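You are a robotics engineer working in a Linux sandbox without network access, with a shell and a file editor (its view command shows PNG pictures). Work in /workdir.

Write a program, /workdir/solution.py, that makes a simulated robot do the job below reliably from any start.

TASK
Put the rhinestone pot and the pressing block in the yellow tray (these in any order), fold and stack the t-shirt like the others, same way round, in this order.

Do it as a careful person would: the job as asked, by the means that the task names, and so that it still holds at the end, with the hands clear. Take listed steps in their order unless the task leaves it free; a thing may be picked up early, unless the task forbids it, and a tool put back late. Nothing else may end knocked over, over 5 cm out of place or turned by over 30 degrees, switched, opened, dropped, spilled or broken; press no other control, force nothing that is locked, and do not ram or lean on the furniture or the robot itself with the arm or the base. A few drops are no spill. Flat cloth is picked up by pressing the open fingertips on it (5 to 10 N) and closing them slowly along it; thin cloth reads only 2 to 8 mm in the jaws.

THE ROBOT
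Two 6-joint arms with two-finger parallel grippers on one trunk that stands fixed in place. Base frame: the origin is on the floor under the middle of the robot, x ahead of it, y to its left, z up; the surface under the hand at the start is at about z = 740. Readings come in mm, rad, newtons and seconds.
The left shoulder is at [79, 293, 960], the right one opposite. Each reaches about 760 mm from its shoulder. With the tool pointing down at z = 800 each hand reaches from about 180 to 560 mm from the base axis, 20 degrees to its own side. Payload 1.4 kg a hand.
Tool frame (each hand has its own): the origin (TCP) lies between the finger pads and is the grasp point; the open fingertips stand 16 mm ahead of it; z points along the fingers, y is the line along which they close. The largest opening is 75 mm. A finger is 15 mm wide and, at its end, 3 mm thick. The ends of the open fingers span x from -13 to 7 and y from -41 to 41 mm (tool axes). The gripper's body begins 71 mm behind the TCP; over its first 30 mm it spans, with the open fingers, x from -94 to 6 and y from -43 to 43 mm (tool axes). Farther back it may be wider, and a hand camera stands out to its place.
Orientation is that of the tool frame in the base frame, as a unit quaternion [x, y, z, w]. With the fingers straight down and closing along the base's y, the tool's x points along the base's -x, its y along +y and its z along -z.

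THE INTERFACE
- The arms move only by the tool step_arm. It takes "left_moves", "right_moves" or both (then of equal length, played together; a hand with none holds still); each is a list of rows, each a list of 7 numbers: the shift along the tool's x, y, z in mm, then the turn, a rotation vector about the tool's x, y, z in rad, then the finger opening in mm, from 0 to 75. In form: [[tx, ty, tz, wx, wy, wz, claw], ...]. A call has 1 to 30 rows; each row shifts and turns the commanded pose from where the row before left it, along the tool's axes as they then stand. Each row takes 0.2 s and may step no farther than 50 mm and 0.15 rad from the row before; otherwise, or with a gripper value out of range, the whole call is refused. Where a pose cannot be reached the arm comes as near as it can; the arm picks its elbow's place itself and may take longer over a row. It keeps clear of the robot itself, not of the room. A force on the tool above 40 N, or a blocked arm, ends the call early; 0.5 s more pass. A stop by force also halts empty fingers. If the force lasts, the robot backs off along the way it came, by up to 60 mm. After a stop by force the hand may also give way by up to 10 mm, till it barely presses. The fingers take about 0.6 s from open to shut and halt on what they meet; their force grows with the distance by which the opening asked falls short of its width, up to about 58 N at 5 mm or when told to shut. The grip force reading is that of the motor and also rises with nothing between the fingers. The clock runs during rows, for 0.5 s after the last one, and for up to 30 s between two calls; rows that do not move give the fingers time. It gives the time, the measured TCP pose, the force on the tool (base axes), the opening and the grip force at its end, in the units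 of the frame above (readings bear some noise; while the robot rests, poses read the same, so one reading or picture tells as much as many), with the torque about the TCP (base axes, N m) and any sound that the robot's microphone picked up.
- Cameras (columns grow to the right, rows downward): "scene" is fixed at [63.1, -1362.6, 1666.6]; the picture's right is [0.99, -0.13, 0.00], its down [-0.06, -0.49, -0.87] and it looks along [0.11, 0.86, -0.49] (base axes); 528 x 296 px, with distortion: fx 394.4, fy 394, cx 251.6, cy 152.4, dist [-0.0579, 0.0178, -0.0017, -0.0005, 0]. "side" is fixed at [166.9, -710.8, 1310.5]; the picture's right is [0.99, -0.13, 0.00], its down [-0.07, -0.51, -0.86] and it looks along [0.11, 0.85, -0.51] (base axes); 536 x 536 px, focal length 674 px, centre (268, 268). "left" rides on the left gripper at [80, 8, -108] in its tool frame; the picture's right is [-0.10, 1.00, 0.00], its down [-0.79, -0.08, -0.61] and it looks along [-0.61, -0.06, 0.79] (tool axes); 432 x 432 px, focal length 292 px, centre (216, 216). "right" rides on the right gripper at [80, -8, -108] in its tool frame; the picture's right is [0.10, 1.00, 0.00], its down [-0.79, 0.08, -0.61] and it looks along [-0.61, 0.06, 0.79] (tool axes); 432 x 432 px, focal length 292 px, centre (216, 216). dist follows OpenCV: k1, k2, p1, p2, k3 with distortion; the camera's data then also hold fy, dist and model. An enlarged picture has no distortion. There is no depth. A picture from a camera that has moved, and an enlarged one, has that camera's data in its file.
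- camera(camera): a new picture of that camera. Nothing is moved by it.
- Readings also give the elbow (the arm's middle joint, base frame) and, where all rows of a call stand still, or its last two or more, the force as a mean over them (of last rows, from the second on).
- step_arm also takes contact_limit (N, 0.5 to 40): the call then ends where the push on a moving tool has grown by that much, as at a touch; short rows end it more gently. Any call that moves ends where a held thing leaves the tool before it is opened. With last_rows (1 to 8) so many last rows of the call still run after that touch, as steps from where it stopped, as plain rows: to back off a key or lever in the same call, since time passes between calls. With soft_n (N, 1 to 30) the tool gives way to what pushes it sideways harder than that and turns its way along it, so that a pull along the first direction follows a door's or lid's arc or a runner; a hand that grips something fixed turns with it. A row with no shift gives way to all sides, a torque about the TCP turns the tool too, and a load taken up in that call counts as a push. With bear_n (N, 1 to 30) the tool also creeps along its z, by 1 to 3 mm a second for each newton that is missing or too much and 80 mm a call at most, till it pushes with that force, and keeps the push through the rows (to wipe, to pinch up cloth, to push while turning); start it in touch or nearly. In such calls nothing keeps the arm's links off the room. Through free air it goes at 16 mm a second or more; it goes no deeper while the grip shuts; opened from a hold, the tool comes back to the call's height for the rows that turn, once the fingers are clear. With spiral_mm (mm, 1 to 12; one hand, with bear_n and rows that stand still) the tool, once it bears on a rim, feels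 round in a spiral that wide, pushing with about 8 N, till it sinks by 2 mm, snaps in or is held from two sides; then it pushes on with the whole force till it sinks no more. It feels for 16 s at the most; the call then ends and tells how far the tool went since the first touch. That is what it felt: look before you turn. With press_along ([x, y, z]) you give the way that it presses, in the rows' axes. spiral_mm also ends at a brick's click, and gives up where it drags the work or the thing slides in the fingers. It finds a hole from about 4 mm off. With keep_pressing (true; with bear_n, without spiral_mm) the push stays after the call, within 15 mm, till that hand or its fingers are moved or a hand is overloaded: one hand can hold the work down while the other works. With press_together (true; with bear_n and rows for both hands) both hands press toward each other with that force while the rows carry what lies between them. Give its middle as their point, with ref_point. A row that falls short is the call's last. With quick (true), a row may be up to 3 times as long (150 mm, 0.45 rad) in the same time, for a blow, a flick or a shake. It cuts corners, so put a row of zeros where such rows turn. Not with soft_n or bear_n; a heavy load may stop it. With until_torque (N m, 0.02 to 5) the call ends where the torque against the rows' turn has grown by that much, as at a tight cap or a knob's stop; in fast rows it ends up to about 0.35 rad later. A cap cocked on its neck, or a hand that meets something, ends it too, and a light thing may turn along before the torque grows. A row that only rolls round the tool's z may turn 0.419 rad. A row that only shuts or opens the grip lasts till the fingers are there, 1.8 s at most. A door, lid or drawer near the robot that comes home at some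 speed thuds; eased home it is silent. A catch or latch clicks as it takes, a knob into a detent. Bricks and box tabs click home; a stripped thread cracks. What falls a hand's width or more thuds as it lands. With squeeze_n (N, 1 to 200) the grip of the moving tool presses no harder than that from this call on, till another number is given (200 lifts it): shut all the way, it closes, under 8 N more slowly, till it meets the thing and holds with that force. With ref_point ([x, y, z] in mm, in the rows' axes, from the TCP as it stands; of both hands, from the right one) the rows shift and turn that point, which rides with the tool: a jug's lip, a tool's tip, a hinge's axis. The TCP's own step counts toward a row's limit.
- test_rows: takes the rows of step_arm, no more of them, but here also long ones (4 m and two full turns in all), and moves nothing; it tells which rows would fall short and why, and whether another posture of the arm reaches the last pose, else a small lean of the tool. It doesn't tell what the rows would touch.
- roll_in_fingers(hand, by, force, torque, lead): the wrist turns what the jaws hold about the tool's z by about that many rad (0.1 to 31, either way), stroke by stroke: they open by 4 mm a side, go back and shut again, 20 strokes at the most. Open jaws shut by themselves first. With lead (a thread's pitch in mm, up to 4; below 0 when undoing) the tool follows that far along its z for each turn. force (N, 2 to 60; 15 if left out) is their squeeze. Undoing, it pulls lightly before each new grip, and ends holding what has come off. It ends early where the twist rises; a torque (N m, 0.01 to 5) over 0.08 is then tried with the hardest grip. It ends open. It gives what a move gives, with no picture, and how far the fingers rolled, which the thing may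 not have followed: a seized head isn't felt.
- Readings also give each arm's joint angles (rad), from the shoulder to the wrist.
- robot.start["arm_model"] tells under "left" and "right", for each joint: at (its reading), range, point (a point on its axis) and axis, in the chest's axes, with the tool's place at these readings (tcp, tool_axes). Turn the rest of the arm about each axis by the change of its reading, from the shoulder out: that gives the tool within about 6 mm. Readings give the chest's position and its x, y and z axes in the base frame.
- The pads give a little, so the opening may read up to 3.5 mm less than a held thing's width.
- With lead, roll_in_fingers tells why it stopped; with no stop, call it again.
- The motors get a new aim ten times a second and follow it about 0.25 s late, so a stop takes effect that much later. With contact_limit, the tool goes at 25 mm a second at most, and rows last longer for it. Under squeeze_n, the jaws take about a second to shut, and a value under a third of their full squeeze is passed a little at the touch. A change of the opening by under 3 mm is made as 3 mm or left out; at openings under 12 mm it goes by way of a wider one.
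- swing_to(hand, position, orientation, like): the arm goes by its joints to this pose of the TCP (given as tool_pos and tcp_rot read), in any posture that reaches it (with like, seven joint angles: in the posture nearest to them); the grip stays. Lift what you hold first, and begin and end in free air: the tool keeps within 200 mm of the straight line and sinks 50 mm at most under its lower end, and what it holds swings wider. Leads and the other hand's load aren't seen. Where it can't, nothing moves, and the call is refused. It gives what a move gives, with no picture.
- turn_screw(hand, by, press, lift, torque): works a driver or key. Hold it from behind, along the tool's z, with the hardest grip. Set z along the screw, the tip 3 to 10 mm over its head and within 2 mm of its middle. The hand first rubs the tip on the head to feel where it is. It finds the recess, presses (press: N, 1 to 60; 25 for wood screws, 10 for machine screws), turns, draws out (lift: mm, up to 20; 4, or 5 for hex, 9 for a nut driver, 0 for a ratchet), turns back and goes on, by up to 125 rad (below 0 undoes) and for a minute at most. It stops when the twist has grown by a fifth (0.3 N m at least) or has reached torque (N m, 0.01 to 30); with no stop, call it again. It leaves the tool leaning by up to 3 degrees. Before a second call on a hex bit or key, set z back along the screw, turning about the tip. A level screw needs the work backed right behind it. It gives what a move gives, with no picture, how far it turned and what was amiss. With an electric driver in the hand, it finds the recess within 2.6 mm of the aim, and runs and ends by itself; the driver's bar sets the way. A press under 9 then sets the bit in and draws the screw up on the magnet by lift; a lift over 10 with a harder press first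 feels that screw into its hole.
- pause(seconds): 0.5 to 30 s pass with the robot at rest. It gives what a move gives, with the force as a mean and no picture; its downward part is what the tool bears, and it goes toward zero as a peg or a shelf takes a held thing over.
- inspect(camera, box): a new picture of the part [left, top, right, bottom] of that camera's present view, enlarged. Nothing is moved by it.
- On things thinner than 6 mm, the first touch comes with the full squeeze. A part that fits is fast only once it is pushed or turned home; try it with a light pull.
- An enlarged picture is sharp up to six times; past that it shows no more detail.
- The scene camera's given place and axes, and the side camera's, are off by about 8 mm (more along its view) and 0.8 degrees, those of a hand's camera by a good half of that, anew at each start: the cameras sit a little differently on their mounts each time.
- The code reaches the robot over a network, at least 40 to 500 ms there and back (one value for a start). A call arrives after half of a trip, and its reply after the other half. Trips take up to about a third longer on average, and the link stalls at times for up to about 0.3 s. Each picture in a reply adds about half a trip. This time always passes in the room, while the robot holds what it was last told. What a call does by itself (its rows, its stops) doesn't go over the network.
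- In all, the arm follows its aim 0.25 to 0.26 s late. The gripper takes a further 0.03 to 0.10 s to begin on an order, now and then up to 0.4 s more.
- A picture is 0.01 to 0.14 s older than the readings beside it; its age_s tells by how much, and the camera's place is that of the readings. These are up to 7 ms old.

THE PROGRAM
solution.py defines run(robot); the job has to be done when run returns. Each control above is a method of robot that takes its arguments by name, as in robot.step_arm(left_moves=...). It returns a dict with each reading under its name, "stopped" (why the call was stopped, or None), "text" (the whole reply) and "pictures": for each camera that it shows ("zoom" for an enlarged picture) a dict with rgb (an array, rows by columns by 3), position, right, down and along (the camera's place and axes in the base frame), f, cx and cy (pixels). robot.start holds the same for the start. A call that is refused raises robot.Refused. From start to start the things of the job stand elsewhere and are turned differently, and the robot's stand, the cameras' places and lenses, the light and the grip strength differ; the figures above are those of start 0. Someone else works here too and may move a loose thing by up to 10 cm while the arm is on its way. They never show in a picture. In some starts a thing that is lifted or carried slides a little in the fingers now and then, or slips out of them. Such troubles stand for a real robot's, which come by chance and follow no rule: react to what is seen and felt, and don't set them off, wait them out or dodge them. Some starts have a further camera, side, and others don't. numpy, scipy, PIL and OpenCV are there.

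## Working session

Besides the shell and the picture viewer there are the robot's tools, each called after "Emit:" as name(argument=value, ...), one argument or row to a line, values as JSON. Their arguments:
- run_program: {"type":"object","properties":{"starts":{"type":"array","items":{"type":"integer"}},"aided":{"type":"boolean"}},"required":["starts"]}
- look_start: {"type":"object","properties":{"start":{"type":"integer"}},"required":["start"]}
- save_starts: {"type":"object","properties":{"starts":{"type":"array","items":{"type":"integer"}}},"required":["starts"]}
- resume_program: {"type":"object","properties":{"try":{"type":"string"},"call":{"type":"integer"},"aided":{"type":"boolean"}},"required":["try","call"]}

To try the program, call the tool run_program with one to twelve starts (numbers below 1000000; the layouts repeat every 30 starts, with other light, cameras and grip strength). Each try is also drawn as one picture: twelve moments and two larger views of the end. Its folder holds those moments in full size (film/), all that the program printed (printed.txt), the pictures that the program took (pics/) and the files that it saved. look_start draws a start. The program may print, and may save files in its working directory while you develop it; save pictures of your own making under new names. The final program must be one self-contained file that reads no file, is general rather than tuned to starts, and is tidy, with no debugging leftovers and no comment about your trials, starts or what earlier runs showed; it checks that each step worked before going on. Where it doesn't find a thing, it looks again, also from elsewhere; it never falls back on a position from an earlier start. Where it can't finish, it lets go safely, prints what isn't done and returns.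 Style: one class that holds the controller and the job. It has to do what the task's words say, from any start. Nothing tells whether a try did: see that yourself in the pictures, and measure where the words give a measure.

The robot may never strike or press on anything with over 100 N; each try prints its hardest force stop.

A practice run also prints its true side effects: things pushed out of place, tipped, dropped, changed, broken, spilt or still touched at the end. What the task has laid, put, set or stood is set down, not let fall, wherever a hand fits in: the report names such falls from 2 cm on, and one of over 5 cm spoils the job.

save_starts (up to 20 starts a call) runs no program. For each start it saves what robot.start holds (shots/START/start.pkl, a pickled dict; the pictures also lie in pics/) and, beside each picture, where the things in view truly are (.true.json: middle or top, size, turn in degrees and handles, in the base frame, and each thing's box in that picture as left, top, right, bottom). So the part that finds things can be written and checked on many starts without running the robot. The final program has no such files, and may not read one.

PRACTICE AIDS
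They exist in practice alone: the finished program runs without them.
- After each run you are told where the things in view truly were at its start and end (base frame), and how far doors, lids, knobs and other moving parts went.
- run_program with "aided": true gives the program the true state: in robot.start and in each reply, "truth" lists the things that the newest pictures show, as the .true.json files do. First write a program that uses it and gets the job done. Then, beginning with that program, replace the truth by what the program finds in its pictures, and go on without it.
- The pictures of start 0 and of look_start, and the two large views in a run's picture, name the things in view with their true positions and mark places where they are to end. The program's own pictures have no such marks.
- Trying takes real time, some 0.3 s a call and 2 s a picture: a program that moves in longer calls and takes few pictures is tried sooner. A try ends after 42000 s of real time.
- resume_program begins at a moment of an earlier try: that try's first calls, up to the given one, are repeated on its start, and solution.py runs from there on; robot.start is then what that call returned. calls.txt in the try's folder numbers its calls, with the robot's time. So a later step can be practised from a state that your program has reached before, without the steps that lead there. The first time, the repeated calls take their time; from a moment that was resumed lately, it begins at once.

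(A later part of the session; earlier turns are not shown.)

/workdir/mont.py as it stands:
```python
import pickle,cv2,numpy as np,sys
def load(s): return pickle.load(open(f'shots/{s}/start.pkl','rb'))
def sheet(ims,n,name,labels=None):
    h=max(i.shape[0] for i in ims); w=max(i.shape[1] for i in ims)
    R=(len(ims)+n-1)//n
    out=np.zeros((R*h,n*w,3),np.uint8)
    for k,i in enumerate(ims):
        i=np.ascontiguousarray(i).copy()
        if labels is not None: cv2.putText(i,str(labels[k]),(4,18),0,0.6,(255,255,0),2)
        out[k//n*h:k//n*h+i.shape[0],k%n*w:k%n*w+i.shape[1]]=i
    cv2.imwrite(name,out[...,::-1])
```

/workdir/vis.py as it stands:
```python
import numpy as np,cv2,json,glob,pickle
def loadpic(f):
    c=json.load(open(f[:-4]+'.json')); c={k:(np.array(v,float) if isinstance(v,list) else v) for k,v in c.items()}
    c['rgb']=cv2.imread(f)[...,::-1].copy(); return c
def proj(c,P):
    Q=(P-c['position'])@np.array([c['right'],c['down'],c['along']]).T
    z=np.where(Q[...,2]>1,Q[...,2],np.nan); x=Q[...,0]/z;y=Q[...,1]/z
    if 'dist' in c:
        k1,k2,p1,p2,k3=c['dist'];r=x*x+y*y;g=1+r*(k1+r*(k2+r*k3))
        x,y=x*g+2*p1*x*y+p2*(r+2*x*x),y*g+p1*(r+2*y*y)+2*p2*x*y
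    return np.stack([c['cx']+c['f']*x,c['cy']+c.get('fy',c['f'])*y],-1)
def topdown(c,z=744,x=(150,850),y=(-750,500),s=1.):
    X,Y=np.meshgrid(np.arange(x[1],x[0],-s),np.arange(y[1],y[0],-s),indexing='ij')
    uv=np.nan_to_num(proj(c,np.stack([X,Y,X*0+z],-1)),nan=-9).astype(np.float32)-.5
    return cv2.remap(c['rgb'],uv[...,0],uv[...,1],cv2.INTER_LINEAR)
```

View /workdir/v.png

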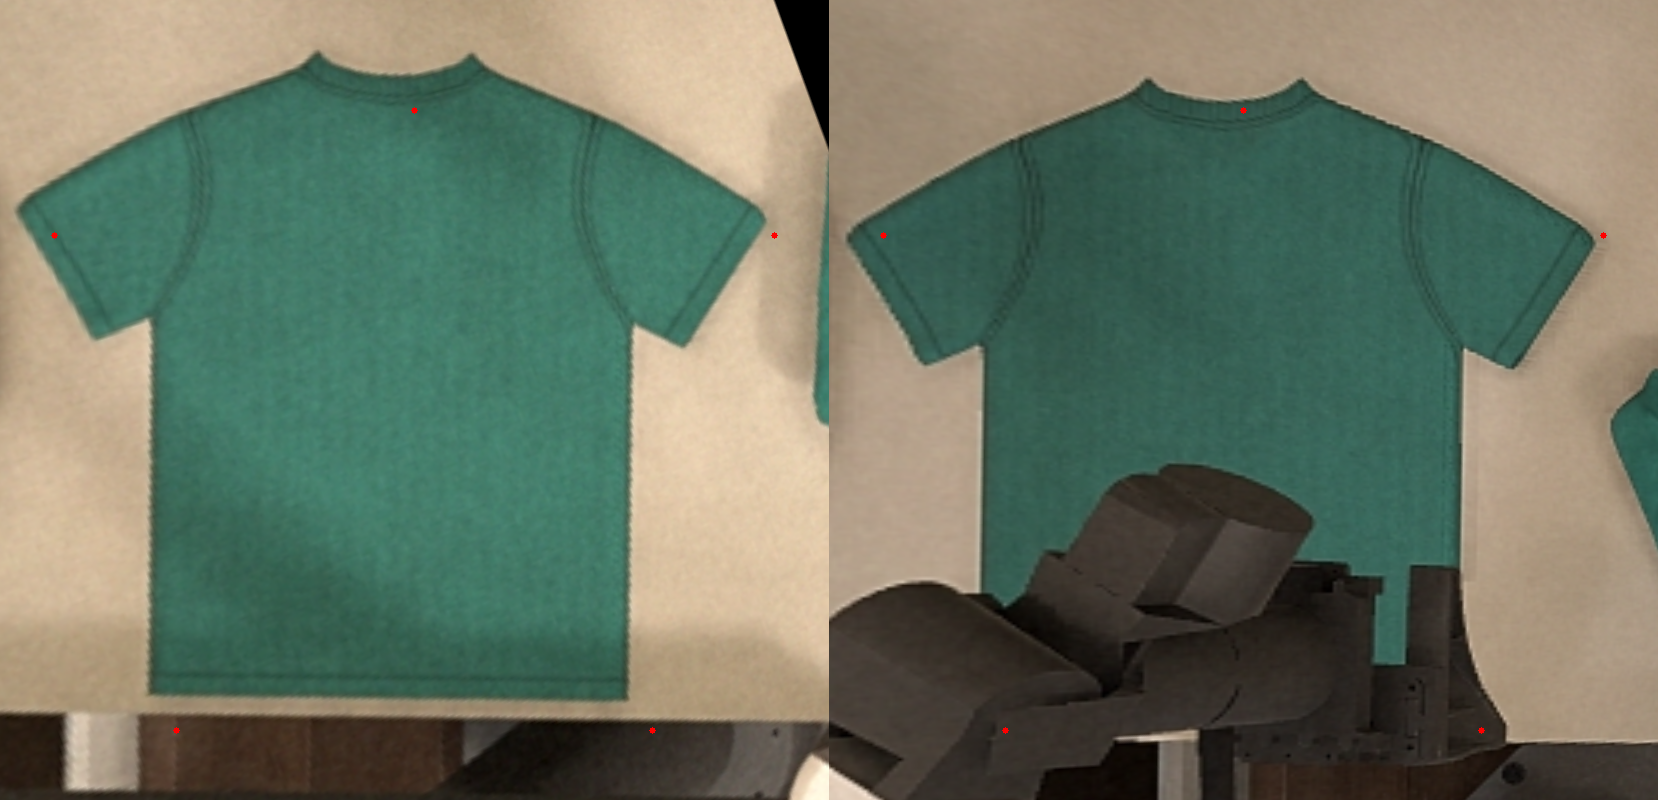

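```bash
cd /workdir; cat > kin.py <<'E'
import numpy as np
from scipy.spatial.transform import Rotation as Rot
J=[0,1,3,4,5,6]
D=np.radians
def rv(v):
    v=np.asarray(v,float); a=np.sqrt(v@v)
    if a<1e-9: return np.eye(3)
    x,y,z=v/a; K=np.array([[0,-z,y],[z,0,-x],[-y,x,0]])
    return np.eye(3)+np.sin(a)*K+(1-np.cos(a))*(K@K)
def lg(R): return Rot.from_matrix(R).as_rotvec()
class Arm:
    def __init__(s,m,chest=(0,0,960)):
        s.at=np.array(m['at'])[J]; s.rng=np.array(m['range'])[J]
        s.pt=np.array(m['point'])[J]+chest; s.ax=np.array(m['axis'])[J]; s.ax/=np.linalg.norm(s.ax,axis=1)[:,None]
        s.tcp=np.array(m['tcp'])+chest; s.R=Rot.from_matrix(np.array(m['tool_axes']).T).as_matrix()
        s.lo=s.rng[:,0]+.04; s.hi=s.rng[:,1]-.04; s.lo[2]=.35
    def fk(s,q):
        R=np.eye(3); t=np.zeros(3); P=[];A=[]
        for i in range(6):
            P.append(R@s.pt[i]+t);A.append(R@s.ax[i])
            Ri=rv(s.ax[i]*(q[i]-s.at[i])); t=t+R@(s.pt[i]-Ri@s.pt[i]); R=R@Ri
        return R@s.tcp+t,R@s.R,np.array(P),np.array(A)
    def ik(s,p,R,q=None,n=40):
        q=(s.at if q is None else q).copy()
        for _ in range(n):
            p0,R0,P,A=s.fk(q)
            e=np.r_[p-p0,200*lg(R@R0.T)]
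            if np.linalg.norm(e)<0.2: break
            Jm=np.vstack([np.cross(A,p0-P).T,200*A.T])
            d=np.linalg.solve(Jm.T@Jm+50*np.eye(6),Jm.T@e)
            q=np.clip(q+d*min(1,.4/np.abs(d).max()),s.lo,s.hi)
        return q,np.linalg.norm(e)
def tool(yaw=0,tilt=0,roll=0):
    return rv([0,0,yaw])@rv([0,-tilt,0])@rv([0,0,roll])@np.diag([-1.,1,-1])
E
cat > dev.py <<'E'
import time,pickle
H=('left','right')
class Dev:
    def __init__(s,robot,model=None):
        s.robot=robot; s.r=robot.start; s.n=0
        s.arm={h:Arm((model or robot.start['arm_model'])[h]) for h in H}
        s.cmd={h:s.pose(h) for h in H}
        s.w={h:min(75,s.r[h+'_width']) for h in H}
        s.t0=time.time(); s.f=open('log.txt','w')
    def say(s,*a): print(*a,file=s.f,flush=True)
    def q(s,h): return np.array(s.r[h+'_joint angles'])[J]
    def pose(s,h): return np.array(s.r[h+'_tool_pos'],float),Rot.from_quat(s.r[h+'_tcp_rot']).as_matrix()
    def play(s,paths,tag='',**k):
        rows={}
        for h,path in paths.items():
            p,R=s.cmd[h]; rows[h]=[]; q=s.q(h)
            for i,(p1,R1,w1) in enumerate(path):
                q,e=s.arm[h].ik(p1,R1,q)
                if e>2: s.say('  UNREACHABLE',tag,h,i,p1.round(),round(e,1),q.round(2))
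                rows[h].append([float(x) for x in (*(R.T@(p1-p)),*lg(R.T@R1),np.clip(w1,0,75))]); p,R=p1,R1
            s.cmd[h]=(p,R); s.w[h]=w1
        for a in range(0,len(path),30):
            s.r=s.robot.step_arm(**{h+'_moves':rows[h][a:a+30] for h in rows},**k)
            if s.r['stopped']: break
        extra=[l for l in s.r['text'].split('\n') if not l.startswith(('left_','right_','chest','clock','left joints','right joints'))]
        if extra: s.say('  TEXT',extra)
        s.log(tag,paths)
        return s.r
    def go(s,step=30,turn=.12,n=None,tag='',**k):
        ways={h:k.pop(h) for h in H if h in k}
        ways={h:(w if isinstance(w,list) else [w]) for h,w in ways.items()}
        N=[n or 1]*len(next(iter(ways.values())))
        for h,way in ways.items():
            p,R=s.cmd[h]; w=s.w[h]; full=[(p,R,w)]
            for i,(p1,R1,w1) in enumerate(way):
                p1=p if p1 is None else np.array(p1,float); R1=R if R1 is None else R1; w=w if w1 is None else w1
                N[i]=max(N[i],int(np.ceil(np.linalg.norm(p1-p)/step)),int(np.ceil(np.linalg.norm(lg(R.T@R1))/turn)))
                p,R=p1,R1; full.append((p,R,w))
            ways[h]=full
        paths={h:[(a[0]+(b[0]-a[0])*t,a[1]@rv(lg(a[1].T@b[1])*t),a[2]+(b[2]-a[2])*t) for a,b,m in zip(f,f[1:],N) for t in np.arange(1,m+1)/m] for h,f in ways.items()}
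        return s.play(paths,tag,**k)
    def travel(s,tag='',rest=2,**goals):
        Q={}
        for h,(p,R,w) in goals.items():
            q0=s.arm[h].ik(*s.cmd[h],s.q(h))[0]; q1,e=s.arm[h].ik(np.array(p,float),R,q0,80)
            if e>2: s.say('  UNREACHABLE goal',tag,h,p,round(e,1),q1.round(2))
            Q[h]=q0,q1,w
        for n in range(1,200):
            paths={h:[(*s.arm[h].fk(a+(b-a)*t)[:2],s.w[h]+(w-s.w[h])*t) for t in np.arange(1,n+1)/n] for h,(a,b,w) in Q.items()}
            if all(np.linalg.norm(a[0]-b[0])<45 and np.linalg.norm(lg(a[1].T@b[1]))<.14 for h,P in paths.items() for a,b in zip([s.cmd[h]]+P,P)): break
        return s.play({h:P+[P[-1]]*rest for h,P in paths.items()},tag)
    def log(s,tag,hs=H):
        for h in hs:
            p,R=s.pose(h)
            s.say(f"[{time.time()-s.t0:.0f}s c{s.r['clock']}] {tag} {h[0]} p{p} err{(p-s.cmd[h][0]).round(1)} rot{np.degrees(lg(R@s.cmd[h][1].T)).round(1)} F{s.r[h+'_ft_force']} w{s.r[h+'_width']} g{s.r[h+'_finger_force']} {s.r['stopped'] or ''}")
    def snap(s,cam,tag=''):
        r=s.robot.camera(camera=cam); s.n+=1
        r['reading']={k:v for k,v in s.r.items() if k not in('pictures','text')}
        pickle.dump(r,open(f'{s.n:02d}_{cam}{tag}.pkl','wb'))
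        s.truth=r.get('truth',[])
        return r
    def thing(s,name,T=None):
        for x in T or s.truth:
            if x['name']==name and 'centre' in x: return x
E
cat > t.py <<'E'
def run(robot):
    d=Dev(robot)
    c=np.array(d.thing('teal t-shirt',robot.start['truth'])['centre']); x0=c[0]-231; cy=c[1]
    rng=np.random.default_rng(1)
    park={'left':([250,420,980],tool(0,0),75),'right':([250,-560,980],tool(0,0),75)}
    for h,o in (H,H[::-1]):
        d.travel(**{o:park[o]}); sg=1 if h=='left' else -1
        k=0
        while k<22:
            R=tool(D(rng.uniform(-100,100)),D(rng.uniform(-25,25)),D(rng.uniform(-15,15)))
            tgt=np.array([x0+rng.uniform(200,330),cy+sg*rng.uniform(0,150),742])
            look=R@np.array([-.4,0,.92]); zc=rng.uniform(1020,1200)
            cam=tgt+look*(zc-742)/look[2]; p=cam-R@[80,0,-108]
            if p[0]<200 or p[2]<880 or d.arm[h].ik(p,R)[1]>1: continue
            k+=1
            d.travel(**{h:(p,R,75)},rest=3); d.snap(h)
E
cat kin.py dev.py t.py > solution.py
```

```text
(no output)
```

Emit:
run_program(
  starts=[2,3,10,16],
  aided=true,
)

```text
start 2: the program ran to its end; ended at 142 s after 90 calls; force stops 0; side effects: none; picture: runs/006_start2/film.png
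truly, at the start (base frame, mm): rhinestone pot middle [457.0, 309.0, 756.0], turned -174.0 degrees; yellow tray top [587.0, 218.0, 744.0], turned -90.0 degrees; pressing block middle [384.0, 151.0, 753.0], turned 147.0 degrees; teal t-shirt middle [543.0, -120.0, 742.0], its own corners (two of the hem, then the upper outer ends) [[312.0, -287.0, 742.0], [312.0, 46.0, 742.0], [658.0, 132.0, 743.0], [658.0, -372.0, 743.0]], the middle of its top edge [746.0, -120.0, 742.0], 100% lying open; yellow tray middle [587.0, 218.0, 752.0], turned -90.0 degrees
truly, at the end (base frame, mm): rhinestone pot middle [457.0, 309.0, 756.0], turned -174.0 degrees; yellow tray top [587.0, 218.0, 744.0], turned -90.0 degrees; pressing block middle [384.0, 151.0, 753.0], turned 147.0 degrees; teal t-shirt middle [543.0, -120.0, 742.0], its own corners (two of the hem, then the upper outer ends) [[312.0, -287.0, 742.0], [312.0, 46.0, 742.0], [658.0, 132.0, 743.0], [658.0, -372.0, 743.0]], the middle of its top edge [746.0, -120.0, 742.0], 100% lying open; folded teal t-shirt middle [494.0, -527.0, 771.0], turned -97.0 degrees; folded teal t-shirt middle [503.0, -542.0, 750.0], turned -100.0 degrees

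start 3: the program ran to its end; ended at 158 s after 90 calls; force stops 0; side effects: none; picture: runs/006_start3/film.png
truly, at the start (base frame, mm): rhinestone pot middle [350.0, 287.0, 756.0], turned -122.0 degrees; yellow tray top [487.0, 318.0, 744.0], turned -90.0 degrees; pressing block middle [293.0, 425.0, 753.0], turned -49.0 degrees; teal t-shirt middle [443.0, -20.0, 742.0], its own corners (two of the hem, then the upper outer ends) [[212.0, -187.0, 742.0], [212.0, 146.0, 742.0], [558.0, 232.0, 743.0], [558.0, -272.0, 743.0]], the middle of its top edge [646.0, -20.0, 742.0], 100% lying open; yellow tray middle [487.0, 318.0, 752.0], turned -90.0 degrees
truly, at the end (base frame, mm): rhinestone pot middle [350.0, 287.0, 756.0], turned -122.0 degrees; yellow tray top [487.0, 318.0, 744.0], turned -90.0 degrees; pressing block middle [293.0, 425.0, 753.0], turned -49.0 degrees; teal t-shirt middle [443.0, -20.0, 742.0], its own corners (two of the hem, then the upper outer ends) [[212.0, -187.0, 742.0], [212.0, 146.0, 742.0], [558.0, 232.0, 743.0], [558.0, -272.0, 743.0]], the middle of its top edge [646.0, -20.0, 742.0], 100% lying open; folded teal t-shirt middle [509.0, -414.0, 771.0], turned -96.0 degrees; folded teal t-shirt middle [518.0, -428.0, 750.0], turned -99.0 degrees; yellow tray middle [487.0, 318.0, 752.0], turned -90.0 degrees

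start 10: the program ran to its end; ended at 133 s after 90 calls; force stops 0; side effects: none; picture: runs/006_start10/film.png
truly, at the start (base frame, mm): rhinestone pot middle [259.0, 252.0, 756.0], turned -107.0 degrees; yellow tray top [487.0, 218.0, 744.0], turned -90.0 degrees; pressing block middle [323.0, 155.0, 753.0], turned 10.0 degrees; teal t-shirt middle [443.0, -120.0, 742.0], its own corners (two of the hem, then the upper outer ends) [[212.0, -287.0, 742.0], [212.0, 46.0, 742.0], [558.0, 132.0, 743.0], [558.0, -372.0, 743.0]], the middle of its top edge [646.0, -120.0, 742.0], 100% lying open; yellow tray middle [487.0, 218.0, 752.0], turned -90.0 degrees
truly, at the end (base frame, mm): rhinestone pot middle [259.0, 252.0, 756.0], turned -107.0 degrees; yellow tray top [487.0, 218.0, 744.0], turned -90.0 degrees; pressing block middle [323.0, 155.0, 753.0], turned 10.0 degrees; teal t-shirt middle [443.0, -120.0, 742.0], its own corners (two of the hem, then the upper outer ends) [[212.0, -287.0, 742.0], [212.0, 46.0, 742.0], [558.0, 132.0, 743.0], [558.0, -372.0, 743.0]], the middle of its top edge [646.0, -120.0, 742.0], 100% lying open; folded teal t-shirt middle [455.0, -500.0, 771.0], turned -86.0 degrees; folded teal t-shirt middle [469.0, -504.0, 750.0], turned -88.0 degrees; yellow tray middle [487.0, 218.0, 752.0], turned -90.0 degrees

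start 16: the program ran to its end; ended at 157 s after 90 calls; force stops 0; side effects: none; picture: runs/006_start16/film.png
truly, at the start (base frame, mm): rhinestone pot middle [349.0, 362.0, 756.0], turned 116.0 degrees; yellow tray top [587.0, 268.0, 744.0], turned -90.0 degrees; pressing block middle [416.0, 182.0, 753.0], turned -94.0 degrees; teal t-shirt middle [543.0, -70.0, 742.0], its own corners (two of the hem, then the upper outer ends) [[312.0, -237.0, 742.0], [312.0, 96.0, 742.0], [658.0, 182.0, 743.0], [658.0, -322.0, 743.0]], the middle of its top edge [746.0, -70.0, 742.0], 100% lying open; yellow tray middle [587.0, 268.0, 752.0], turned -90.0 degrees
truly, at the end (base frame, mm): rhinestone pot middle [349.0, 362.0, 756.0], turned 116.0 degrees; yellow tray top [587.0, 268.0, 744.0], turned -90.0 degrees; pressing block middle [416.0, 182.0, 753.0], turned -94.0 degrees; teal t-shirt middle [543.0, -70.0, 742.0], its own corners (two of the hem, then the upper outer ends) [[312.0, -237.0, 742.0], [312.0, 96.0, 742.0], [658.0, 182.0, 743.0], [658.0, -322.0, 743.0]], the middle of its top edge [746.0, -70.0, 742.0], 100% lying open; yellow tray middle [587.0, 268.0, 752.0], turned -90.0 degrees
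```

```bash
cd /workdir; grep -h -E "UNREACH|TEXT" runs/006_*/log.txt | head -5; head -12 runs/006_start2/log.txt | cut -c1-150
cat > cal.py <<'E'
from vis import *
from kin import *
from scipy.optimize import least_squares
from scipy.spatial import cKDTree
HALF=np.array([(0,167.5),(262,168),(247,206),(337,262),(347,257),(382,198),(409,142),(440,66),(452,54),(441,35),(436,15)])
OUT=np.vstack([HALF,HALF[::-1]*[1,-1]])
def dense(P,step=1):
    pts=[];ns=[]
    for a,b in zip(P,np.roll(P,-1,0)):
        L=np.linalg.norm(b-a);n=int(L/step)+1;t=(b-a)/L
        pts.append(a+(b-a)*((np.arange(n)+.5)/n)[:,None]);ns.append(np.tile([-t[1],t[0]],(n,1)))
    return np.vstack(pts),np.vstack(ns)
TP,TN=dense(OUT);TREE=cKDTree(TP)
def teal(rgb):
    f=cv2.GaussianBlur(rgb.astype(np.float32),(0,0),.8)
    return (f[...,1]-f[...,0])/(f[...,1]+f[...,0]+12),f
def edges(c):
    t,f=teal(c['rgb']); m=(t>.08).astype(np.uint8)
    m=cv2.morphologyEx(m,cv2.MORPH_OPEN,np.ones((3,3)))
    cs,_=cv2.findContours(m,cv2.RETR_EXTERNAL,cv2.CHAIN_APPROX_NONE)
    out=[];g=np.median(f[...,1][m>0])
    for k in cs:
        if len(k)<60: continue
        k=k[:,0].astype(float);T=np.roll(k,-3,0)-np.roll(k,3,0);T/=np.linalg.norm(T,axis=1)[:,None]+1e-9
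        n=np.c_[-T[:,1],T[:,0]]
        o=np.round(k+5*n).astype(int)
        ok=(o>=0).all(1)&(o[:,0]<m.shape[1])&(o[:,1]<m.shape[0]);k,n,o=k[ok],n[ok],o[ok]
        ok=(f[o[:,1],o[:,0],0]>.95*g)
        out.append((k+.5+.6*n)[ok])
    return np.vstack(out)
def rays(c,uv): return np.c_[(uv-[c['cx'],c['cy']])/c['f'],np.ones(len(uv))]
def axes(c): return np.array([c['right'],c['down'],c['along']]).T
def ground(p,R,r,z=743):
    d=r@R.T; return p+d*((z-p[2])/d[:,2])[:,None]
def fitview(c,org):
    r=rays(c,edges(c))[::2];p0,R0=c['position'],axes(c)
    G=ground(p0,R0,r)[:,:2]-org
    r=r[(TREE.query(G)[0]<45)]
    x=np.zeros(6)
    def res(x,i):
        G=ground(p0+x[:3],rv(x[3:])@R0,r);s=292/np.linalg.norm(G-p0,axis=1)
        return np.r_[((G[:,:2]-org-TP[i])*TN[i]).sum(1)*s,x[:3]/30,x[3:]/.1]
    for sc in (10,5,3,2,1,1,1):
        i=TREE.query(ground(p0+x[:3],rv(x[3:])@R0,r)[:,:2]-org)[1]
        S=least_squares(res,x,args=(i,),loss='cauchy',f_scale=sc,x_scale=[1,1,1,.003,.003,.003]);x=S.x
    sd=np.sqrt(np.diag(np.linalg.inv(S.jac.T@S.jac+1e-6*np.eye(6))))
    return x,sd,np.median(np.abs(S.fun)),len(r)
if __name__=='__main__':
  data=[]
  for s in (2,3,10,16):
    st=pickle.load(open(f'shots/{s}/start.pkl','rb'))
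    cen=[x for x in json.load(open(f'shots/{s}/pics/000_scene.true.json'))['things'] if x['name']=='teal t-shirt'][0]['centre']
    org=np.array([cen[0]-231,cen[1]])
    for f in sorted(glob.glob(f'runs/006_start{s}/*.pkl')):
        r=pickle.load(open(f,'rb'));h=f.split('_')[-1][:-4];c=r['pictures'][h]
        x,sd,e,n=fitview(c,org)
        q=np.array(r['reading'][h+'_joint angles'])[J];p=np.array(r['reading'][h+'_tool_pos']);R=Rot.from_quat(r['reading'][h+'_tcp_rot']).as_matrix()
        dt=c['position']+x[:3]+rv(x[3:])@(p-c['position'])-p
        data.append((s,h,q,p,R,x,sd,e,n,c['position']))
        if s==2: print(h,q.round(2),'cam',x[:3].round(0),np.degrees(x[3:]).round(1),'tcp',dt.round(0),'toolrot',np.degrees(R.T@x[3:]).round(1),'sd',sd[:3].max().round(1),round(e,2),n)
  pickle.dump(data,open('cal.pkl','wb'))
E
python3 cal.py
```

```text
[2s c3.7]  r p[ 248.3 -557.9  987.1] err[-1.7  2.1  7.1] rot[-0.7 -0.1 -0.3] F[0.2, 0.0, 0.3] w75.0 g0.0 
[4s c6.9]  l p[ 410.1  199.3 1023.2] err[-0.9  3.3  0.2] rot[ 0.7 -0.3  1.2] F[-2.3, 0.2, -1.1] w75.0 g0.1 
[7s c10.4]  l p[440.8  19.  978.1] err[-0.6  0.8  6.3] rot[-0.8 -0.4 -0.7] F[-1.6, 1.1, -0.6] w75.0 g0.0 
[9s c12.9]  l p[ 305.1  -30.2 1011.4] err[ 0.3 -5.  -7. ] rot[-0.1  0.7 -0.6] F[1.6, -2.8, 0.7] w75.0 g0.0 
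[12s c16.2]  l p[ 381.6  255.6 1084.1] err[ 1.  -0.9 -5.1] rot[0.7 1.  0.5] F[0.6, -0.7, 1.9] w75.0 g0.1 
[14s c19.4]  l p[396.8  67.9 987.2] err[-8.5  2.4  2.3] rot[-0.1  0.8 -0.9] F[-1.7, 1.1, -0.6] w75.0 g0.1 
[17s c22.4]  l p[ 333.5  178.3 1082.4] err[ 3.7 -3.8  0.6] rot[ 0.1 -1.   0.3] F[0.9, -1.2, 2.0] w75.0 g0.0 
[19s c25.3]  l p[ 387.    37.5 1002.3] err[-6.3  1.5 -0.1] rot[-0.   0.9 -0.5] F[-1.6, 1.6, -1.5] w75.0 g0.0 
[21s c27.5]  l p[392.5  71.5 967.2] err[-2.7 -4.2 -6.9] rot[0.2 1.4 0.1] F[1.1, -0.7, 1.0] w75.0 g0.0 
[23s c29.4]  l p[417.4  87.4 955.1] err[-1.3  1.3  0.3] rot[ 0.5 -0.3  0.5] F[-1.2, -0.3, 0.2] w75.0 g0.0 
[25s c32.0]  l p[371.7 -33.7 974.7] err[-4.3  1.3  5. ] rot[-1.2  0.1 -0.7] F[-2.0, 2.8, -1.9] w75.0 g0.3 
[28s c35.3]  l p[ 343.2  186.2 1113.3] err[ 1.1 -1.8  1.4] rot[ 0.3 -0.8  0.5] F[0.2, -0.8, 1.7] w75.0 g0.0 
left [ 0.22  0.22  1.41  1.2   1.28 -0.63] cam [12.  2. -5.] [ 2.7  1.  -3.9] tcp [  4.   1. -11.] toolrot [0.7 2.9 3.8] sd 2.2 0.28 262
left [0.63 0.81 0.67 1.41 1.69 0.58] cam [  2.   8. -13.] [ 4.8  0.1 -4.2] tcp [  0.   7. -14.] toolrot [-3.5  0.4  5.3] sd 4.1 0.27 177
left [0.98 0.56 0.96 1.47 1.9  0.88] cam [12. 12. -6.] [ 5.   0.4 -4.5] tcp [11. 10. -7.] toolrot [-3.1  0.3  6. ] sd 1.4 0.29 274
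left [ 0.11  0.12  1.28  1.44  1.35 -0.71] cam [14.  4. -4.] [ 2.7  1.8 -4.4] tcp [  5.   2. -10.] toolrot [1.3 3.  4.4] sd 3.5 0.23 198
left [0.61 0.43 1.26 1.16 1.68 0.29] cam [2. 3. 0.] [ 5.1  0.8 -4.5] tcp [-2.  3. -5.] toolrot [-3.   2.2  5.7] sd 1.8 0.33 200
left [ 0.4  -0.03  1.45  1.33  1.42 -0.45] cam [14.  4. -1.] [ 3.6  0.9 -4.2] tcp [ 6.  4. -8.] toolrot [0.3 3.2 4.7] sd 2.5 0.26 246
left [0.69 0.47 1.14 1.22 1.65 0.19] cam [11.  7. -6.] [ 4.2  0.4 -4.1] tcp [  6.   6. -11.] toolrot [-2.   2.2  5. ] sd 1.5 0.22 223
left [0.64 0.38 1.42 1.03 1.66 0.01] cam [11.  3. -6.] [ 4.2  0.8 -4.2] tcp [  6.   3. -11.] toolrot [-1.5  2.7  5.1] sd 1.8 0.17 226
left [ 0.55  0.44  1.37  1.02  1.6  -0.01] cam [ 9.  3. -7.] [ 3.9  0.6 -4.1] tcp [  4.   2. -13.] toolrot [-1.6  2.4  4.9] sd 1.9 0.27 195
left [0.81 0.7  0.88 1.34 1.72 0.73] cam [ 1.  7. -9.] [ 5.  -0.3 -4.7] tcp [ -0.   6. -10.] toolrot [-3.6  0.2  5.8] sd 1.0 0.31 236
left [ 0.37  0.06  1.21  1.48  1.52 -0.13] cam [14.  8. -1.] [ 3.7  1.5 -4.2] tcp [ 7.  5. -8.] toolrot [-0.7  3.1  4.9] sd 3.3 0.22 211
left [ 0.44  0.52  1.03  1.36  1.37 -0.73] cam [ 9. -0. -6.] [ 3.   0.3 -4.1] tcp [  1.   2. -12.] toolrot [0.5 2.8 4.2] sd 1.4 0.28 372
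left [ 0.55  0.24  1.27  1.26  1.48 -0.36] cam [12.  4. -5.] [ 3.7  0.4 -4. ] tcp [  5.   4. -11.] toolrot [-0.2  2.9  4.6] sd 1.9 0.24 324
left [0.86 0.46 1.12 1.22 1.8  0.4 ] cam [13.  9. -5.] [ 4.8  0.1 -4. ] tcp [ 9.  7. -9.] toolrot [-2.4  1.7  5.5] sd 1.4 0.23 211
left [ 0.56  0.46  1.08  1.31  1.54 -0.09] cam [10.  4. -6.] [ 3.8  0.3 -4.1] tcp [  4.   4. -11.] toolrot [-1.5  2.5  4.8] sd 1.7 0.25 254
left [ 0.61  0.46  1.07  1.28  1.56 -0.08] cam [ 9.  4. -8.] [ 3.9  0.2 -4.1] tcp [  4.   4. -13.] toolrot [-1.4  2.6  4.8] sd 1.6 0.24 265
left [0.97 0.78 0.8  1.29 1.84 1.06] cam [  3.  10. -11.] [ 5.5 -0.6 -4.4] tcp [  3.   8. -10.] toolrot [-3.5 -0.8  6.1] sd 1.5 0.38 286
left [0.79 0.5  1.17 1.24 1.83 0.79] cam [ -1.   9. -10.] [ 5.5 -0.1 -4.5] tcp [ -1.   7. -11.] toolrot [-3.6 -0.3  6.1] sd 1.9 0.35 180
left [ 0.08  0.2   1.37  1.32  1.25 -0.75] cam [12.  1. -6.] [ 2.3  1.4 -4.4] tcp [  3.  -1. -12.] toolrot [1.3 2.9 4. ] sd 2.8 0.26 221
left [ 0.3   0.72  0.8   1.31  1.25 -0.74] cam [ 7. -4. -7.] [ 2.9  0.1 -3.8] tcp [ -1.  -4. -12.] toolrot [0.5 2.7 3.9] sd 1.1 0.29 332
left [0.72 0.73 0.76 1.38 1.77 0.79] cam [ -0.  10. -13.] [ 5.  -0.2 -4.6] tcp [ -1.   8. -13.] toolrot [-3.2 -0.4  6. ] sd 1.5 0.29 191
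left [0.7  0.56 1.09 1.19 1.76 0.26] cam [ 2.  3. -3.] [ 5.4  0.3 -4.6] tcp [-2.  2. -8.] toolrot [-2.9  1.9  6.2] sd 1.3 0.29 205
right [-0.14 -0.    1.68  1.14  1.4  -0.33] cam [ 1. -4.  5.] [-0.1  1.8  2.6] tcp [-3.  0.  1.] toolrot [-1.2  1.9 -2.2] sd 1.7 0.3 271
right [-0.16  0.18  1.69  0.98  1.34 -0.45] cam [-2. -2.  7.] [-0.2  1.3  2.8] tcp [-7.  3.  4.] toolrot [-1.2  1.5 -2.4] sd 1.2 0.33 265
right [0.32 0.72 0.79 1.42 1.66 0.46] cam [-0. -3.  6.] [-1.5  1.8  3.1] tcp [-3. -0.  3.] toolrot [ 1.   1.6 -3.4] sd 1.0 0.37 346
right [0.44 0.62 1.09 1.33 1.69 0.62] cam [-0. -5.  5.] [-1.5  1.8  3.1] tcp [-3. -3.  2.] toolrot [ 1.3  1.4 -3.4] sd 0.9 0.33 359
right [-0.17 -0.35  1.87  1.26  1.35 -0.79] cam [ 5. -3.  4.] [0.1 1.9 2.9] tcp [-1.  1.  1.] toolrot [-2.3  1.2 -2.3] sd 1.0 0.29 322
right [-0.21  0.53  1.12  1.3   1.29 -0.8 ] cam [ 2. -2.  7.] [0.4 1.5 2.9] tcp [-4.  3.  5.] toolrot [-2.   1.2 -2.3] sd 1.2 0.29 281
right [0.47 0.15 1.44 1.35 1.76 0.62] cam [-6. -5.  5.] [-2.   1.5  2.9] tcp [-7. -3.  2.] toolrot [ 1.4  1.  -3.4] sd 1.5 0.26 295
right [ 0.24 -0.12  1.59  1.29  1.55 -0.28] cam [ 3. -6.  4.] [-1.1  1.8  2.9] tcp [-2. -3.  0.] toolrot [-1.   1.8 -2.8] sd 1.2 0.27 286
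right [-0.24  0.32  1.5   1.04  1.28 -0.77] cam [-0. -2.  6.] [0.2 1.5 2.7] tcp [-5.  2.  4.] toolrot [-1.9  1.1 -2.1] sd 1.2 0.31 270
right [0.4  0.19 1.4  1.35 1.61 0.18] cam [ 6. -5.  7.] [-1.4  2.   2.8] tcp [ 1. -3.  3.] toolrot [ 0.3  2.3 -2.9] sd 1.0 0.24 327
right [ 0.26  0.82  0.78  1.48  1.51 -0.82] cam [12.  0.  3.] [-0.4  2.4  3. ] tcp [3. 1. 1.] toolrot [-2.2  1.5 -2.9] sd 1.2 0.33 297
right [ 0.48 -0.1   1.57  1.32  1.72  0.15] cam [ 3. -9.  5.] [-1.8  1.7  2.7] tcp [-0. -6.  1.] toolrot [ 0.1  1.9 -3.1] sd 1.5 0.25 275
right [0.18 0.2  1.57 1.16 1.66 0.14] cam [-3. -4.  5.] [-1.   1.6  3. ] tcp [-6. -0.  2.] toolrot [ 0.2  1.5 -3.2] sd 1.5 0.35 259
right [-0.01  0.89  0.95  1.36  1.22  1.35] cam [-9. -2. -7.] [-0.5 -1.3  3.6] tcp [-4. -2. -7.] toolrot [ 0.2 -0.7 -3.8] sd 4.0 0.22 174
right [ 0.07  0.72  1.    1.34  1.49 -0.38] cam [ 3. -4.  6.] [0.  2.  2.7] tcp [-3. -1.  4.] toolrot [-1.2  1.9 -2.5] sd 0.8 0.23 269
right [ 0.16 -0.23  1.67  1.38  1.61  0.22] cam [ 2. -9.  6.] [-0.6  1.9  2.9] tcp [-1. -4.  2.] toolrot [-0.1  2.  -2.9] sd 1.5 0.26 356
right [ 0.02  0.08  1.44  1.3   1.47 -0.37] cam [ 4. -5.  5.] [-0.3  2.   2.9] tcp [-1. -1.  2.] toolrot [-1.4  1.9 -2.6] sd 1.0 0.25 293
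right [0.27 0.73 0.96 1.45 1.76 1.8 ] cam [-7. -7. -3.] [-1.1  1.5  3.5] tcp [-3. -7. -2.] toolrot [ 0.9 -0.9 -3.8] sd 3.8 0.31 247
right [-0.04  0.4   1.25  1.24  1.36 -0.83] cam [ 7. -2.  2.] [0.1 2.1 2.8] tcp [ 0.  2. -0.] toolrot [-2.4  1.3 -2.2] sd 0.8 0.33 336
right [-0.16  0.48  1.08  1.35  1.29 -0.79] cam [ 2. -3.  7.] [0.1 1.5 2.9] tcp [-4.  1.  5.] toolrot [-1.9  1.2 -2.3] sd 1.1 0.27 285
right [0.39 0.74 0.97 1.34 1.74 1.12] cam [ -9. -13.  -1.] [-1.2  0.9  3.9] tcp [-6. -9. -1.] toolrot [ 0.7 -0.1 -4.1] sd 2.5 0.3 230
right [ 0.08  0.3   1.35  1.35  1.5  -0.33] cam [ 6. -5.  5.] [0.  2.1 2.9] tcp [ 0. -1.  2.] toolrot [-1.3  2.  -2.7] sd 0.8 0.23 321
```

```bash
cd /workdir; cat > cal2.py <<'E'
from cal import *
import sys
def torque(a,q):
    p,R,P,A=a.fk(q)
    M=[(1.4,(P[1]+P[2])/2,1),(1.0,(P[2]+P[3])/2,2),(.45,(P[3]+P[4])/2,3),(.4,P[5],4),(.8,p+R@[-35,0,-90],5)]
    return np.array([sum(m*np.cross(c-P[j],[0,0,-9.81e-3])@A[j] for m,c,l in M if l>=j) for j in range(6)])
def truecam(a,v,x):
    q=v['q'];p0,R0=v['fk']
    p1,R1=a.fk(q+x[:6]+np.r_[0,x[12:16]*v['tau'][1:5],0]+x[16:22]*v['dir'])[:2]
    Rc=R1@rv(x[9:12])@R0.T@v['R']; pc=p1+R1@(R0.T@(v['p']-p0)+x[6:9])
    return pc,Rc,p1-p0
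if __name__=='__main__':
 for s in (2,3,10,16):
  st=pickle.load(open(f'shots/{s}/start.pkl','rb'))
  cen=[x for x in json.load(open(f'shots/{s}/pics/000_scene.true.json'))['things'] if x['name']=='teal t-shirt'][0]['centre']
  org=np.array([cen[0]-231,cen[1]])
  for h in ('left','right'):
    a=Arm(st['arm_model'][h]);V=[];last=a.at
    for f in sorted(glob.glob(f'runs/006_start{s}/*{h}.pkl')):
        r=pickle.load(open(f,'rb'));c=r['pictures'][h];q=np.array(r['reading'][h+'_joint angles'])[J]
        x=fitview(c,org)[0]; rr=rays(c,edges(c))[::3]
        G=ground(c['position']+x[:3],rv(x[3:])@axes(c),rr)[:,:2]-org; dd,i=TREE.query(G);ok=dd<5
        V.append(dict(q=q,fk=a.fk(q)[:2],p=c['position'],R=axes(c),r=rr[ok],i=i[ok],tau=torque(a,q),dir=np.tanh((q-last)/.05)));last=q
    for name,sag,bl in (('off',1e-6,1e-6),('sag',.02,1e-6),('sag+bl',.02,.01)):
      sig=np.r_[[.05]*6,[5]*3,[.01]*3,[sag]*4,[bl]*6]
      def res(y):
        x=y*sig;o=[y]
        for v in V:
            p,R,_=truecam(a,v,x);G=ground(p,R,v['r']);o.append(((G[:,:2]-org-TP[v['i']])*TN[v['i']]).sum(1)*292/np.linalg.norm(G-p,axis=1))
        return np.concatenate(o)
      S=least_squares(res,np.zeros(22),loss='soft_l1');x=S.x*sig
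      print(s,h[0],name,'rms',np.sqrt(np.mean(S.fun**2)).round(2),'q',np.degrees(x[:6]).round(1),'m',x[6:9].round(1),np.degrees(x[9:12]).round(1),'sag',np.degrees(x[12:16]).round(2) if sag>1e-4 else '', np.degrees(x[16:]).round(2) if bl>1e-4 else '')
    print('   tcp err',np.array([truecam(a,v,x)[2] for v in V]).mean(0).round(1), 'tau',V[0]['tau'].round(1))
E
time python3 cal2.py
```

```text
2 l off rms 1.25 q [ 0.   1.  -0.9  2.6  1.8 -4.8] m [-7.8 -3.3  8.3] [-0.  0. -0.] sag  
2 l sag rms 1.12 q [ 0.2  3.2 -3.8  3.5  1.8 -4.7] m [-5.1 -1.7  5.5] [-0. -0.  0.] sag [-0.1   0.22 -0.51 -1.48] 
2 l sag+bl rms 0.98 q [ 0.5  2.4 -2.9  3.   1.9 -4.5] m [-5.  -0.8  6.1] [-0. -0. -0.] sag [-0.05  0.17 -0.23 -2.26] [-0.2  -0.07  0.01 -0.04 -0.18 -0.26]
   tcp err [-0.   7.1 -4.9] tau [ 0.   7.6  5.8  0.6  0.2 -0. ]
2 r off rms 1.75 q [-0.2 -0.1 -1.4  3.2 -0.  -2.8] m [-4.5  4.1  4.7] [0. 0. 0.] sag  
2 r sag rms 1.07 q [-0.3  1.9 -2.2  1.2 -0.  -3.1] m [-3.8  4.8 -9.5] [ 0. -0. -0.] sag [-0.05  0.32 -0.04 -4.64] 
2 r sag+bl rms 0.97 q [-0.2  1.6 -1.4  0.6  0.  -3.1] m [ -3.7   4.6 -11.6] [0. 0. 0.] sag [-0.03  0.27  0.16 -4.54] [-0.1  -0.1  -0.03 -0.01 -0.04 -0.24]
   tcp err [-1.5 -3.1 -8.8] tau [ 0.   5.8  5.9  0.6  0.1 -0. ]
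3 l off rms 2.16 q [-0.8  0.7 -3.3  4.4  1.  -3.1] m [-5.8  6.9  9.6] [-0.  0. -0.] sag  
3 l sag rms 1.68 q [-0.6  1.8 -1.9  1.8  1.1 -3. ] m [-6.6  7.8 -3.5] [ 0. -0.  0.] sag [-0.03  0.09  0.93 -2.37] 
3 l sag+bl rms 1.58 q [-0.7  1.5 -1.3  1.3  1.1 -3. ] m [-6.6  7.5 -5.7] [-0.  0.  0.] sag [-0.01  0.07  0.81 -3.23] [-0.28 -0.05  0.02 -0.04 -0.28 -0.4 ]
   tcp err [ 2.4  9.  -4.4] tau [ 0.   7.2  5.6  0.4 -0.2  0. ]
3 r off rms 1.84 q [ 1.  -0.2 -0.  -1.6  1.8 -0.5] m [  1.1  -3.8 -12.3] [ 0. -0. -0.] sag  
3 r sag rms 1.24 q [ 1.  -3.7  4.7 -3.9  1.7 -0.6] m [  0.1  -3.6 -14.1] [ 0. -0. -0.] sag [ 0.17 -0.22  0.24  0.29] 
3 r sag+bl rms 1.22 q [ 1.  -3.7  5.3 -4.3  1.7 -0.6] m [  0.   -3.8 -15.8] [0. 0. 0.] sag [ 0.17 -0.25  0.06  0.05] [-0.   -0.07 -0.05 -0.04  0.02 -0.01]
   tcp err [ 1.   1.7 -3.6] tau [0.  7.2 5.6 0.3 0.1 0. ]
10 l off rms 1.23 q [ 0.8  0.8 -0.1 -1.6  1.7 -1.4] m [ 3.8 -1.2 -9.1] [ 0. -0.  0.] sag  
10 l sag rms 0.99 q [ 0.8 -0.8  2.  -2.2  1.7 -1.4] m [ 3.2 -1.8 -6.9] [0. 0. 0.] sag [ 0.06 -0.11 -0.13  0.16] 
10 l sag+bl rms 0.94 q [ 0.8 -1.   1.5 -1.9  1.7 -1.4] m [ 3.4 -2.  -5.9] [-0.  0.  0.] sag [ 0.09 -0.08 -0.07 -0.07] [-0.05 -0.04  0.03 -0.   -0.08 -0.1 ]
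   tcp err [ 3.5 -2.  -2.7] tau [ 0.   9.6  5.6  0.4 -0.   0. ]
10 r off rms 8.8 q [ 0.3 -0.1  0.6 -2.1  1.3  2.7] m [-5.5 -3.4 -1.7] [ 0.  0. -0.] sag  
10 r sag rms 1.03 q [ 0.2 -3.3  6.5 -3.7  1.2  2.4] m [-5.5 -2.8 -0.9] [ 0. -0.  0.] sag [ 0.16 -0.61  1.15  0.24] 
10 r sag+bl rms 0.93 q [ 0.2 -3.4  6.6 -3.2  1.2  2.3] m [-5.5 -2.8  1.5] [-0. -0.  0.] sag [ 0.18 -0.7   1.41  0.28] [-0.08 -0.02 -0.05 -0.08 -0.11 -0.21]
   tcp err [ 0.8 -1.2 -1.5] tau [ 0.   3.6  5.4  0.4 -0.   0. ]
16 l off rms 1.74 q [-0.1  0.3 -0.5 -1.2 -0.9  2.6] m [  1.6   2.6 -10.2] [-0.  0. -0.] sag  
16 l sag rms 1.13 q [-0.1 -3.7  6.4 -3.9 -0.9  2.6] m [ -0.6   1.6 -10.1] [-0.  0.  0.] sag [ 0.17 -0.44  0.12 -0.22] 
16 l sag+bl rms 1.1 q [-0.1 -4.   6.5 -4.2 -0.9  2.6] m [ -0.8   1.6 -10. ] [ 0. -0. -0.] sag [ 0.19 -0.41  0.46 -0.29] [-0.01 -0.01  0.01  0.03 -0.04 -0.2 ]
   tcp err [-1.4 -3.8 -2.8] tau [ 0.  11.2  5.4  0.5 -0.   0. ]
16 r off rms 1.09 q [ 0.5  0.6 -0.5 -1.   1.5  1. ] m [  0.4  -3.7 -17.4] [-0.  0.  0.] sag  
16 r sag rms 0.9 q [ 0.4 -0.9  1.8 -1.9  1.4  0.8] m [  0.3  -2.5 -17.2] [-0.  0.  0.] sag [ 0.05 -0.11 -0.24 -0.4 ] 
16 r sag+bl rms 0.84 q [ 0.5 -1.   3.  -2.6  1.5  0.8] m [  0.2  -3.1 -20.4] [-0.  0.  0.] sag [ 0.07 -0.21  0.01 -0.7 ] [-0.08 -0.08 -0.03 -0.03 -0.05 -0.13]
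   tcp err [ 4.3  0.6 -5.2] tau [ 0.   5.6  5.8  0.5 -0.1  0. ]
real	0m35.898s
user	1m3.355s
sys	0m0.279s
```

```bash
cd /workdir; sed -i 's/if a<1e-9/if a<1e-14/' kin.py; cat > tips.py <<'E'
from cal import *
from mont import sheet
def gripmask(ims):
    sc=[]
    for im in ims:
        t,f=teal(im); g=np.percentile(f[...,1],90)
        sc.append(np.maximum(f.max(-1)/(.62*g),t/.1))
    return np.sort(sc,0)[-1]<1
def tips(m):
    out=[]
    n,l=cv2.connectedComponents(cv2.morphologyEx(m.astype(np.uint8),cv2.MORPH_OPEN,np.ones((2,2))))
    for a,b in ((90,216),(216,340)):
        k=np.bincount(l[260:300,a:b].ravel());k[0]=0
        ys,xs=np.nonzero(l[:300,a:b]==k.argmax()); s=ys<ys.min()+4
        out.append((xs[s].mean()+a,ys.min()))
    return np.array(out)
if __name__=='__main__':
  ims=[];A={'left':[],'right':[]}
  for d in sorted(glob.glob('runs/005_*')+glob.glob('runs/006_*')):
    for h in ('left','right'):
        I=[loadpic(f) for f in sorted(glob.glob(f'{d}/pics/*{h}.png'))[:6]]
        m=gripmask([c['rgb'] for c in I]);t=tips(m);A[h].append(t)
        im=I[1]['rgb'].copy();im[m]=im[m]//2+np.array([0,0,100],np.uint8)
        for p in t: cv2.circle(im,(int(p[0]),int(p[1])),2,(255,0,0),-1)
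        ims.append(im[130:330,70:360])
  sheet(ims[:20],5,'v.png')
  for h in A: print(h,np.array(A[h]).reshape(-1,4).round(0).tolist(),np.mean(A[h],0).round(1),np.std(A[h],0).round(1))
  st=pickle.load(open('shots/0/start.pkl','rb'))
  for h in A:
    c=st['pictures'][h];R=Rot.from_quat(st[h+'_tcp_rot']).as_matrix();p=np.array(st[h+'_tool_pos'])
    print((R.T@(c['position']-p)).round(1),(R.T@axes(c)).round(3).tolist())
    for x in (7,0,-13): print(x,proj(c,p+np.array([[x,-39,16],[x,39,16]])@R.T).round(1).tolist())
E
python3 tips.py
```

```text
left [[138.0, 198.0, 292.0, 184.0], [133.0, 202.0, 294.0, 188.0], [142.0, 196.0, 304.0, 179.0], [134.0, 195.0, 296.0, 179.0], [136.0, 194.0, 314.0, 178.0], [125.0, 187.0, 286.0, 173.0], [130.0, 197.0, 304.0, 179.0], [138.0, 189.0, 296.0, 175.0], [127.0, 194.0, 296.0, 180.0], [139.0, 197.0, 289.0, 185.0], [134.0, 188.0, 296.0, 171.0], [141.0, 194.0, 301.0, 180.0], [143.0, 196.0, 305.0, 180.0], [132.0, 185.0, 295.0, 170.0], [136.0, 195.0, 314.0, 179.0], [125.0, 187.0, 286.0, 173.0]] [[134.6 193.4]
 [298.  178.3]] [[5.5 4.6]
 [8.1 4.8]]
right [[143.0, 178.0, 295.0, 191.0], [113.0, 177.0, 287.0, 191.0], [137.0, 175.0, 311.0, 189.0], [140.0, 181.0, 295.0, 192.0], [129.0, 174.0, 292.0, 188.0], [143.0, 174.0, 300.0, 187.0], [123.0, 180.0, 290.0, 194.0], [135.0, 167.0, 290.0, 181.0], [137.0, 169.0, 304.0, 186.0], [131.0, 175.0, 286.0, 188.0], [134.0, 186.0, 291.0, 199.0], [138.0, 170.0, 296.0, 183.0], [137.0, 175.0, 311.0, 190.0], [143.0, 168.0, 299.0, 182.0], [129.0, 175.0, 292.0, 188.0], [143.0, 175.0, 299.0, 188.0]] [[134.6 174.9]
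 [296.1 188.6]] [[8.  4.8]
 [7.2 4.4]]
[  79.6    7.  -107. ] [[-0.098, -0.786, -0.61], [0.995, -0.078, -0.059], [-0.001, -0.613, 0.79]]
7 [[137.5, 186.2], [297.1, 172.5]]
0 [[141.1, 197.9], [296.1, 184.9]]
-13 [[147.3, 217.9], [294.4, 206.2]]
[  79.5   -7.4 -106.9] [[0.098, -0.786, -0.61], [0.995, 0.077, 0.061], [-0.001, -0.613, 0.79]]
7 [[135.1, 172.7], [294.9, 186.2]]
0 [[136.1, 185.2], [291.2, 197.9]]
-13 [[137.9, 206.5], [285.1, 217.9]]
```

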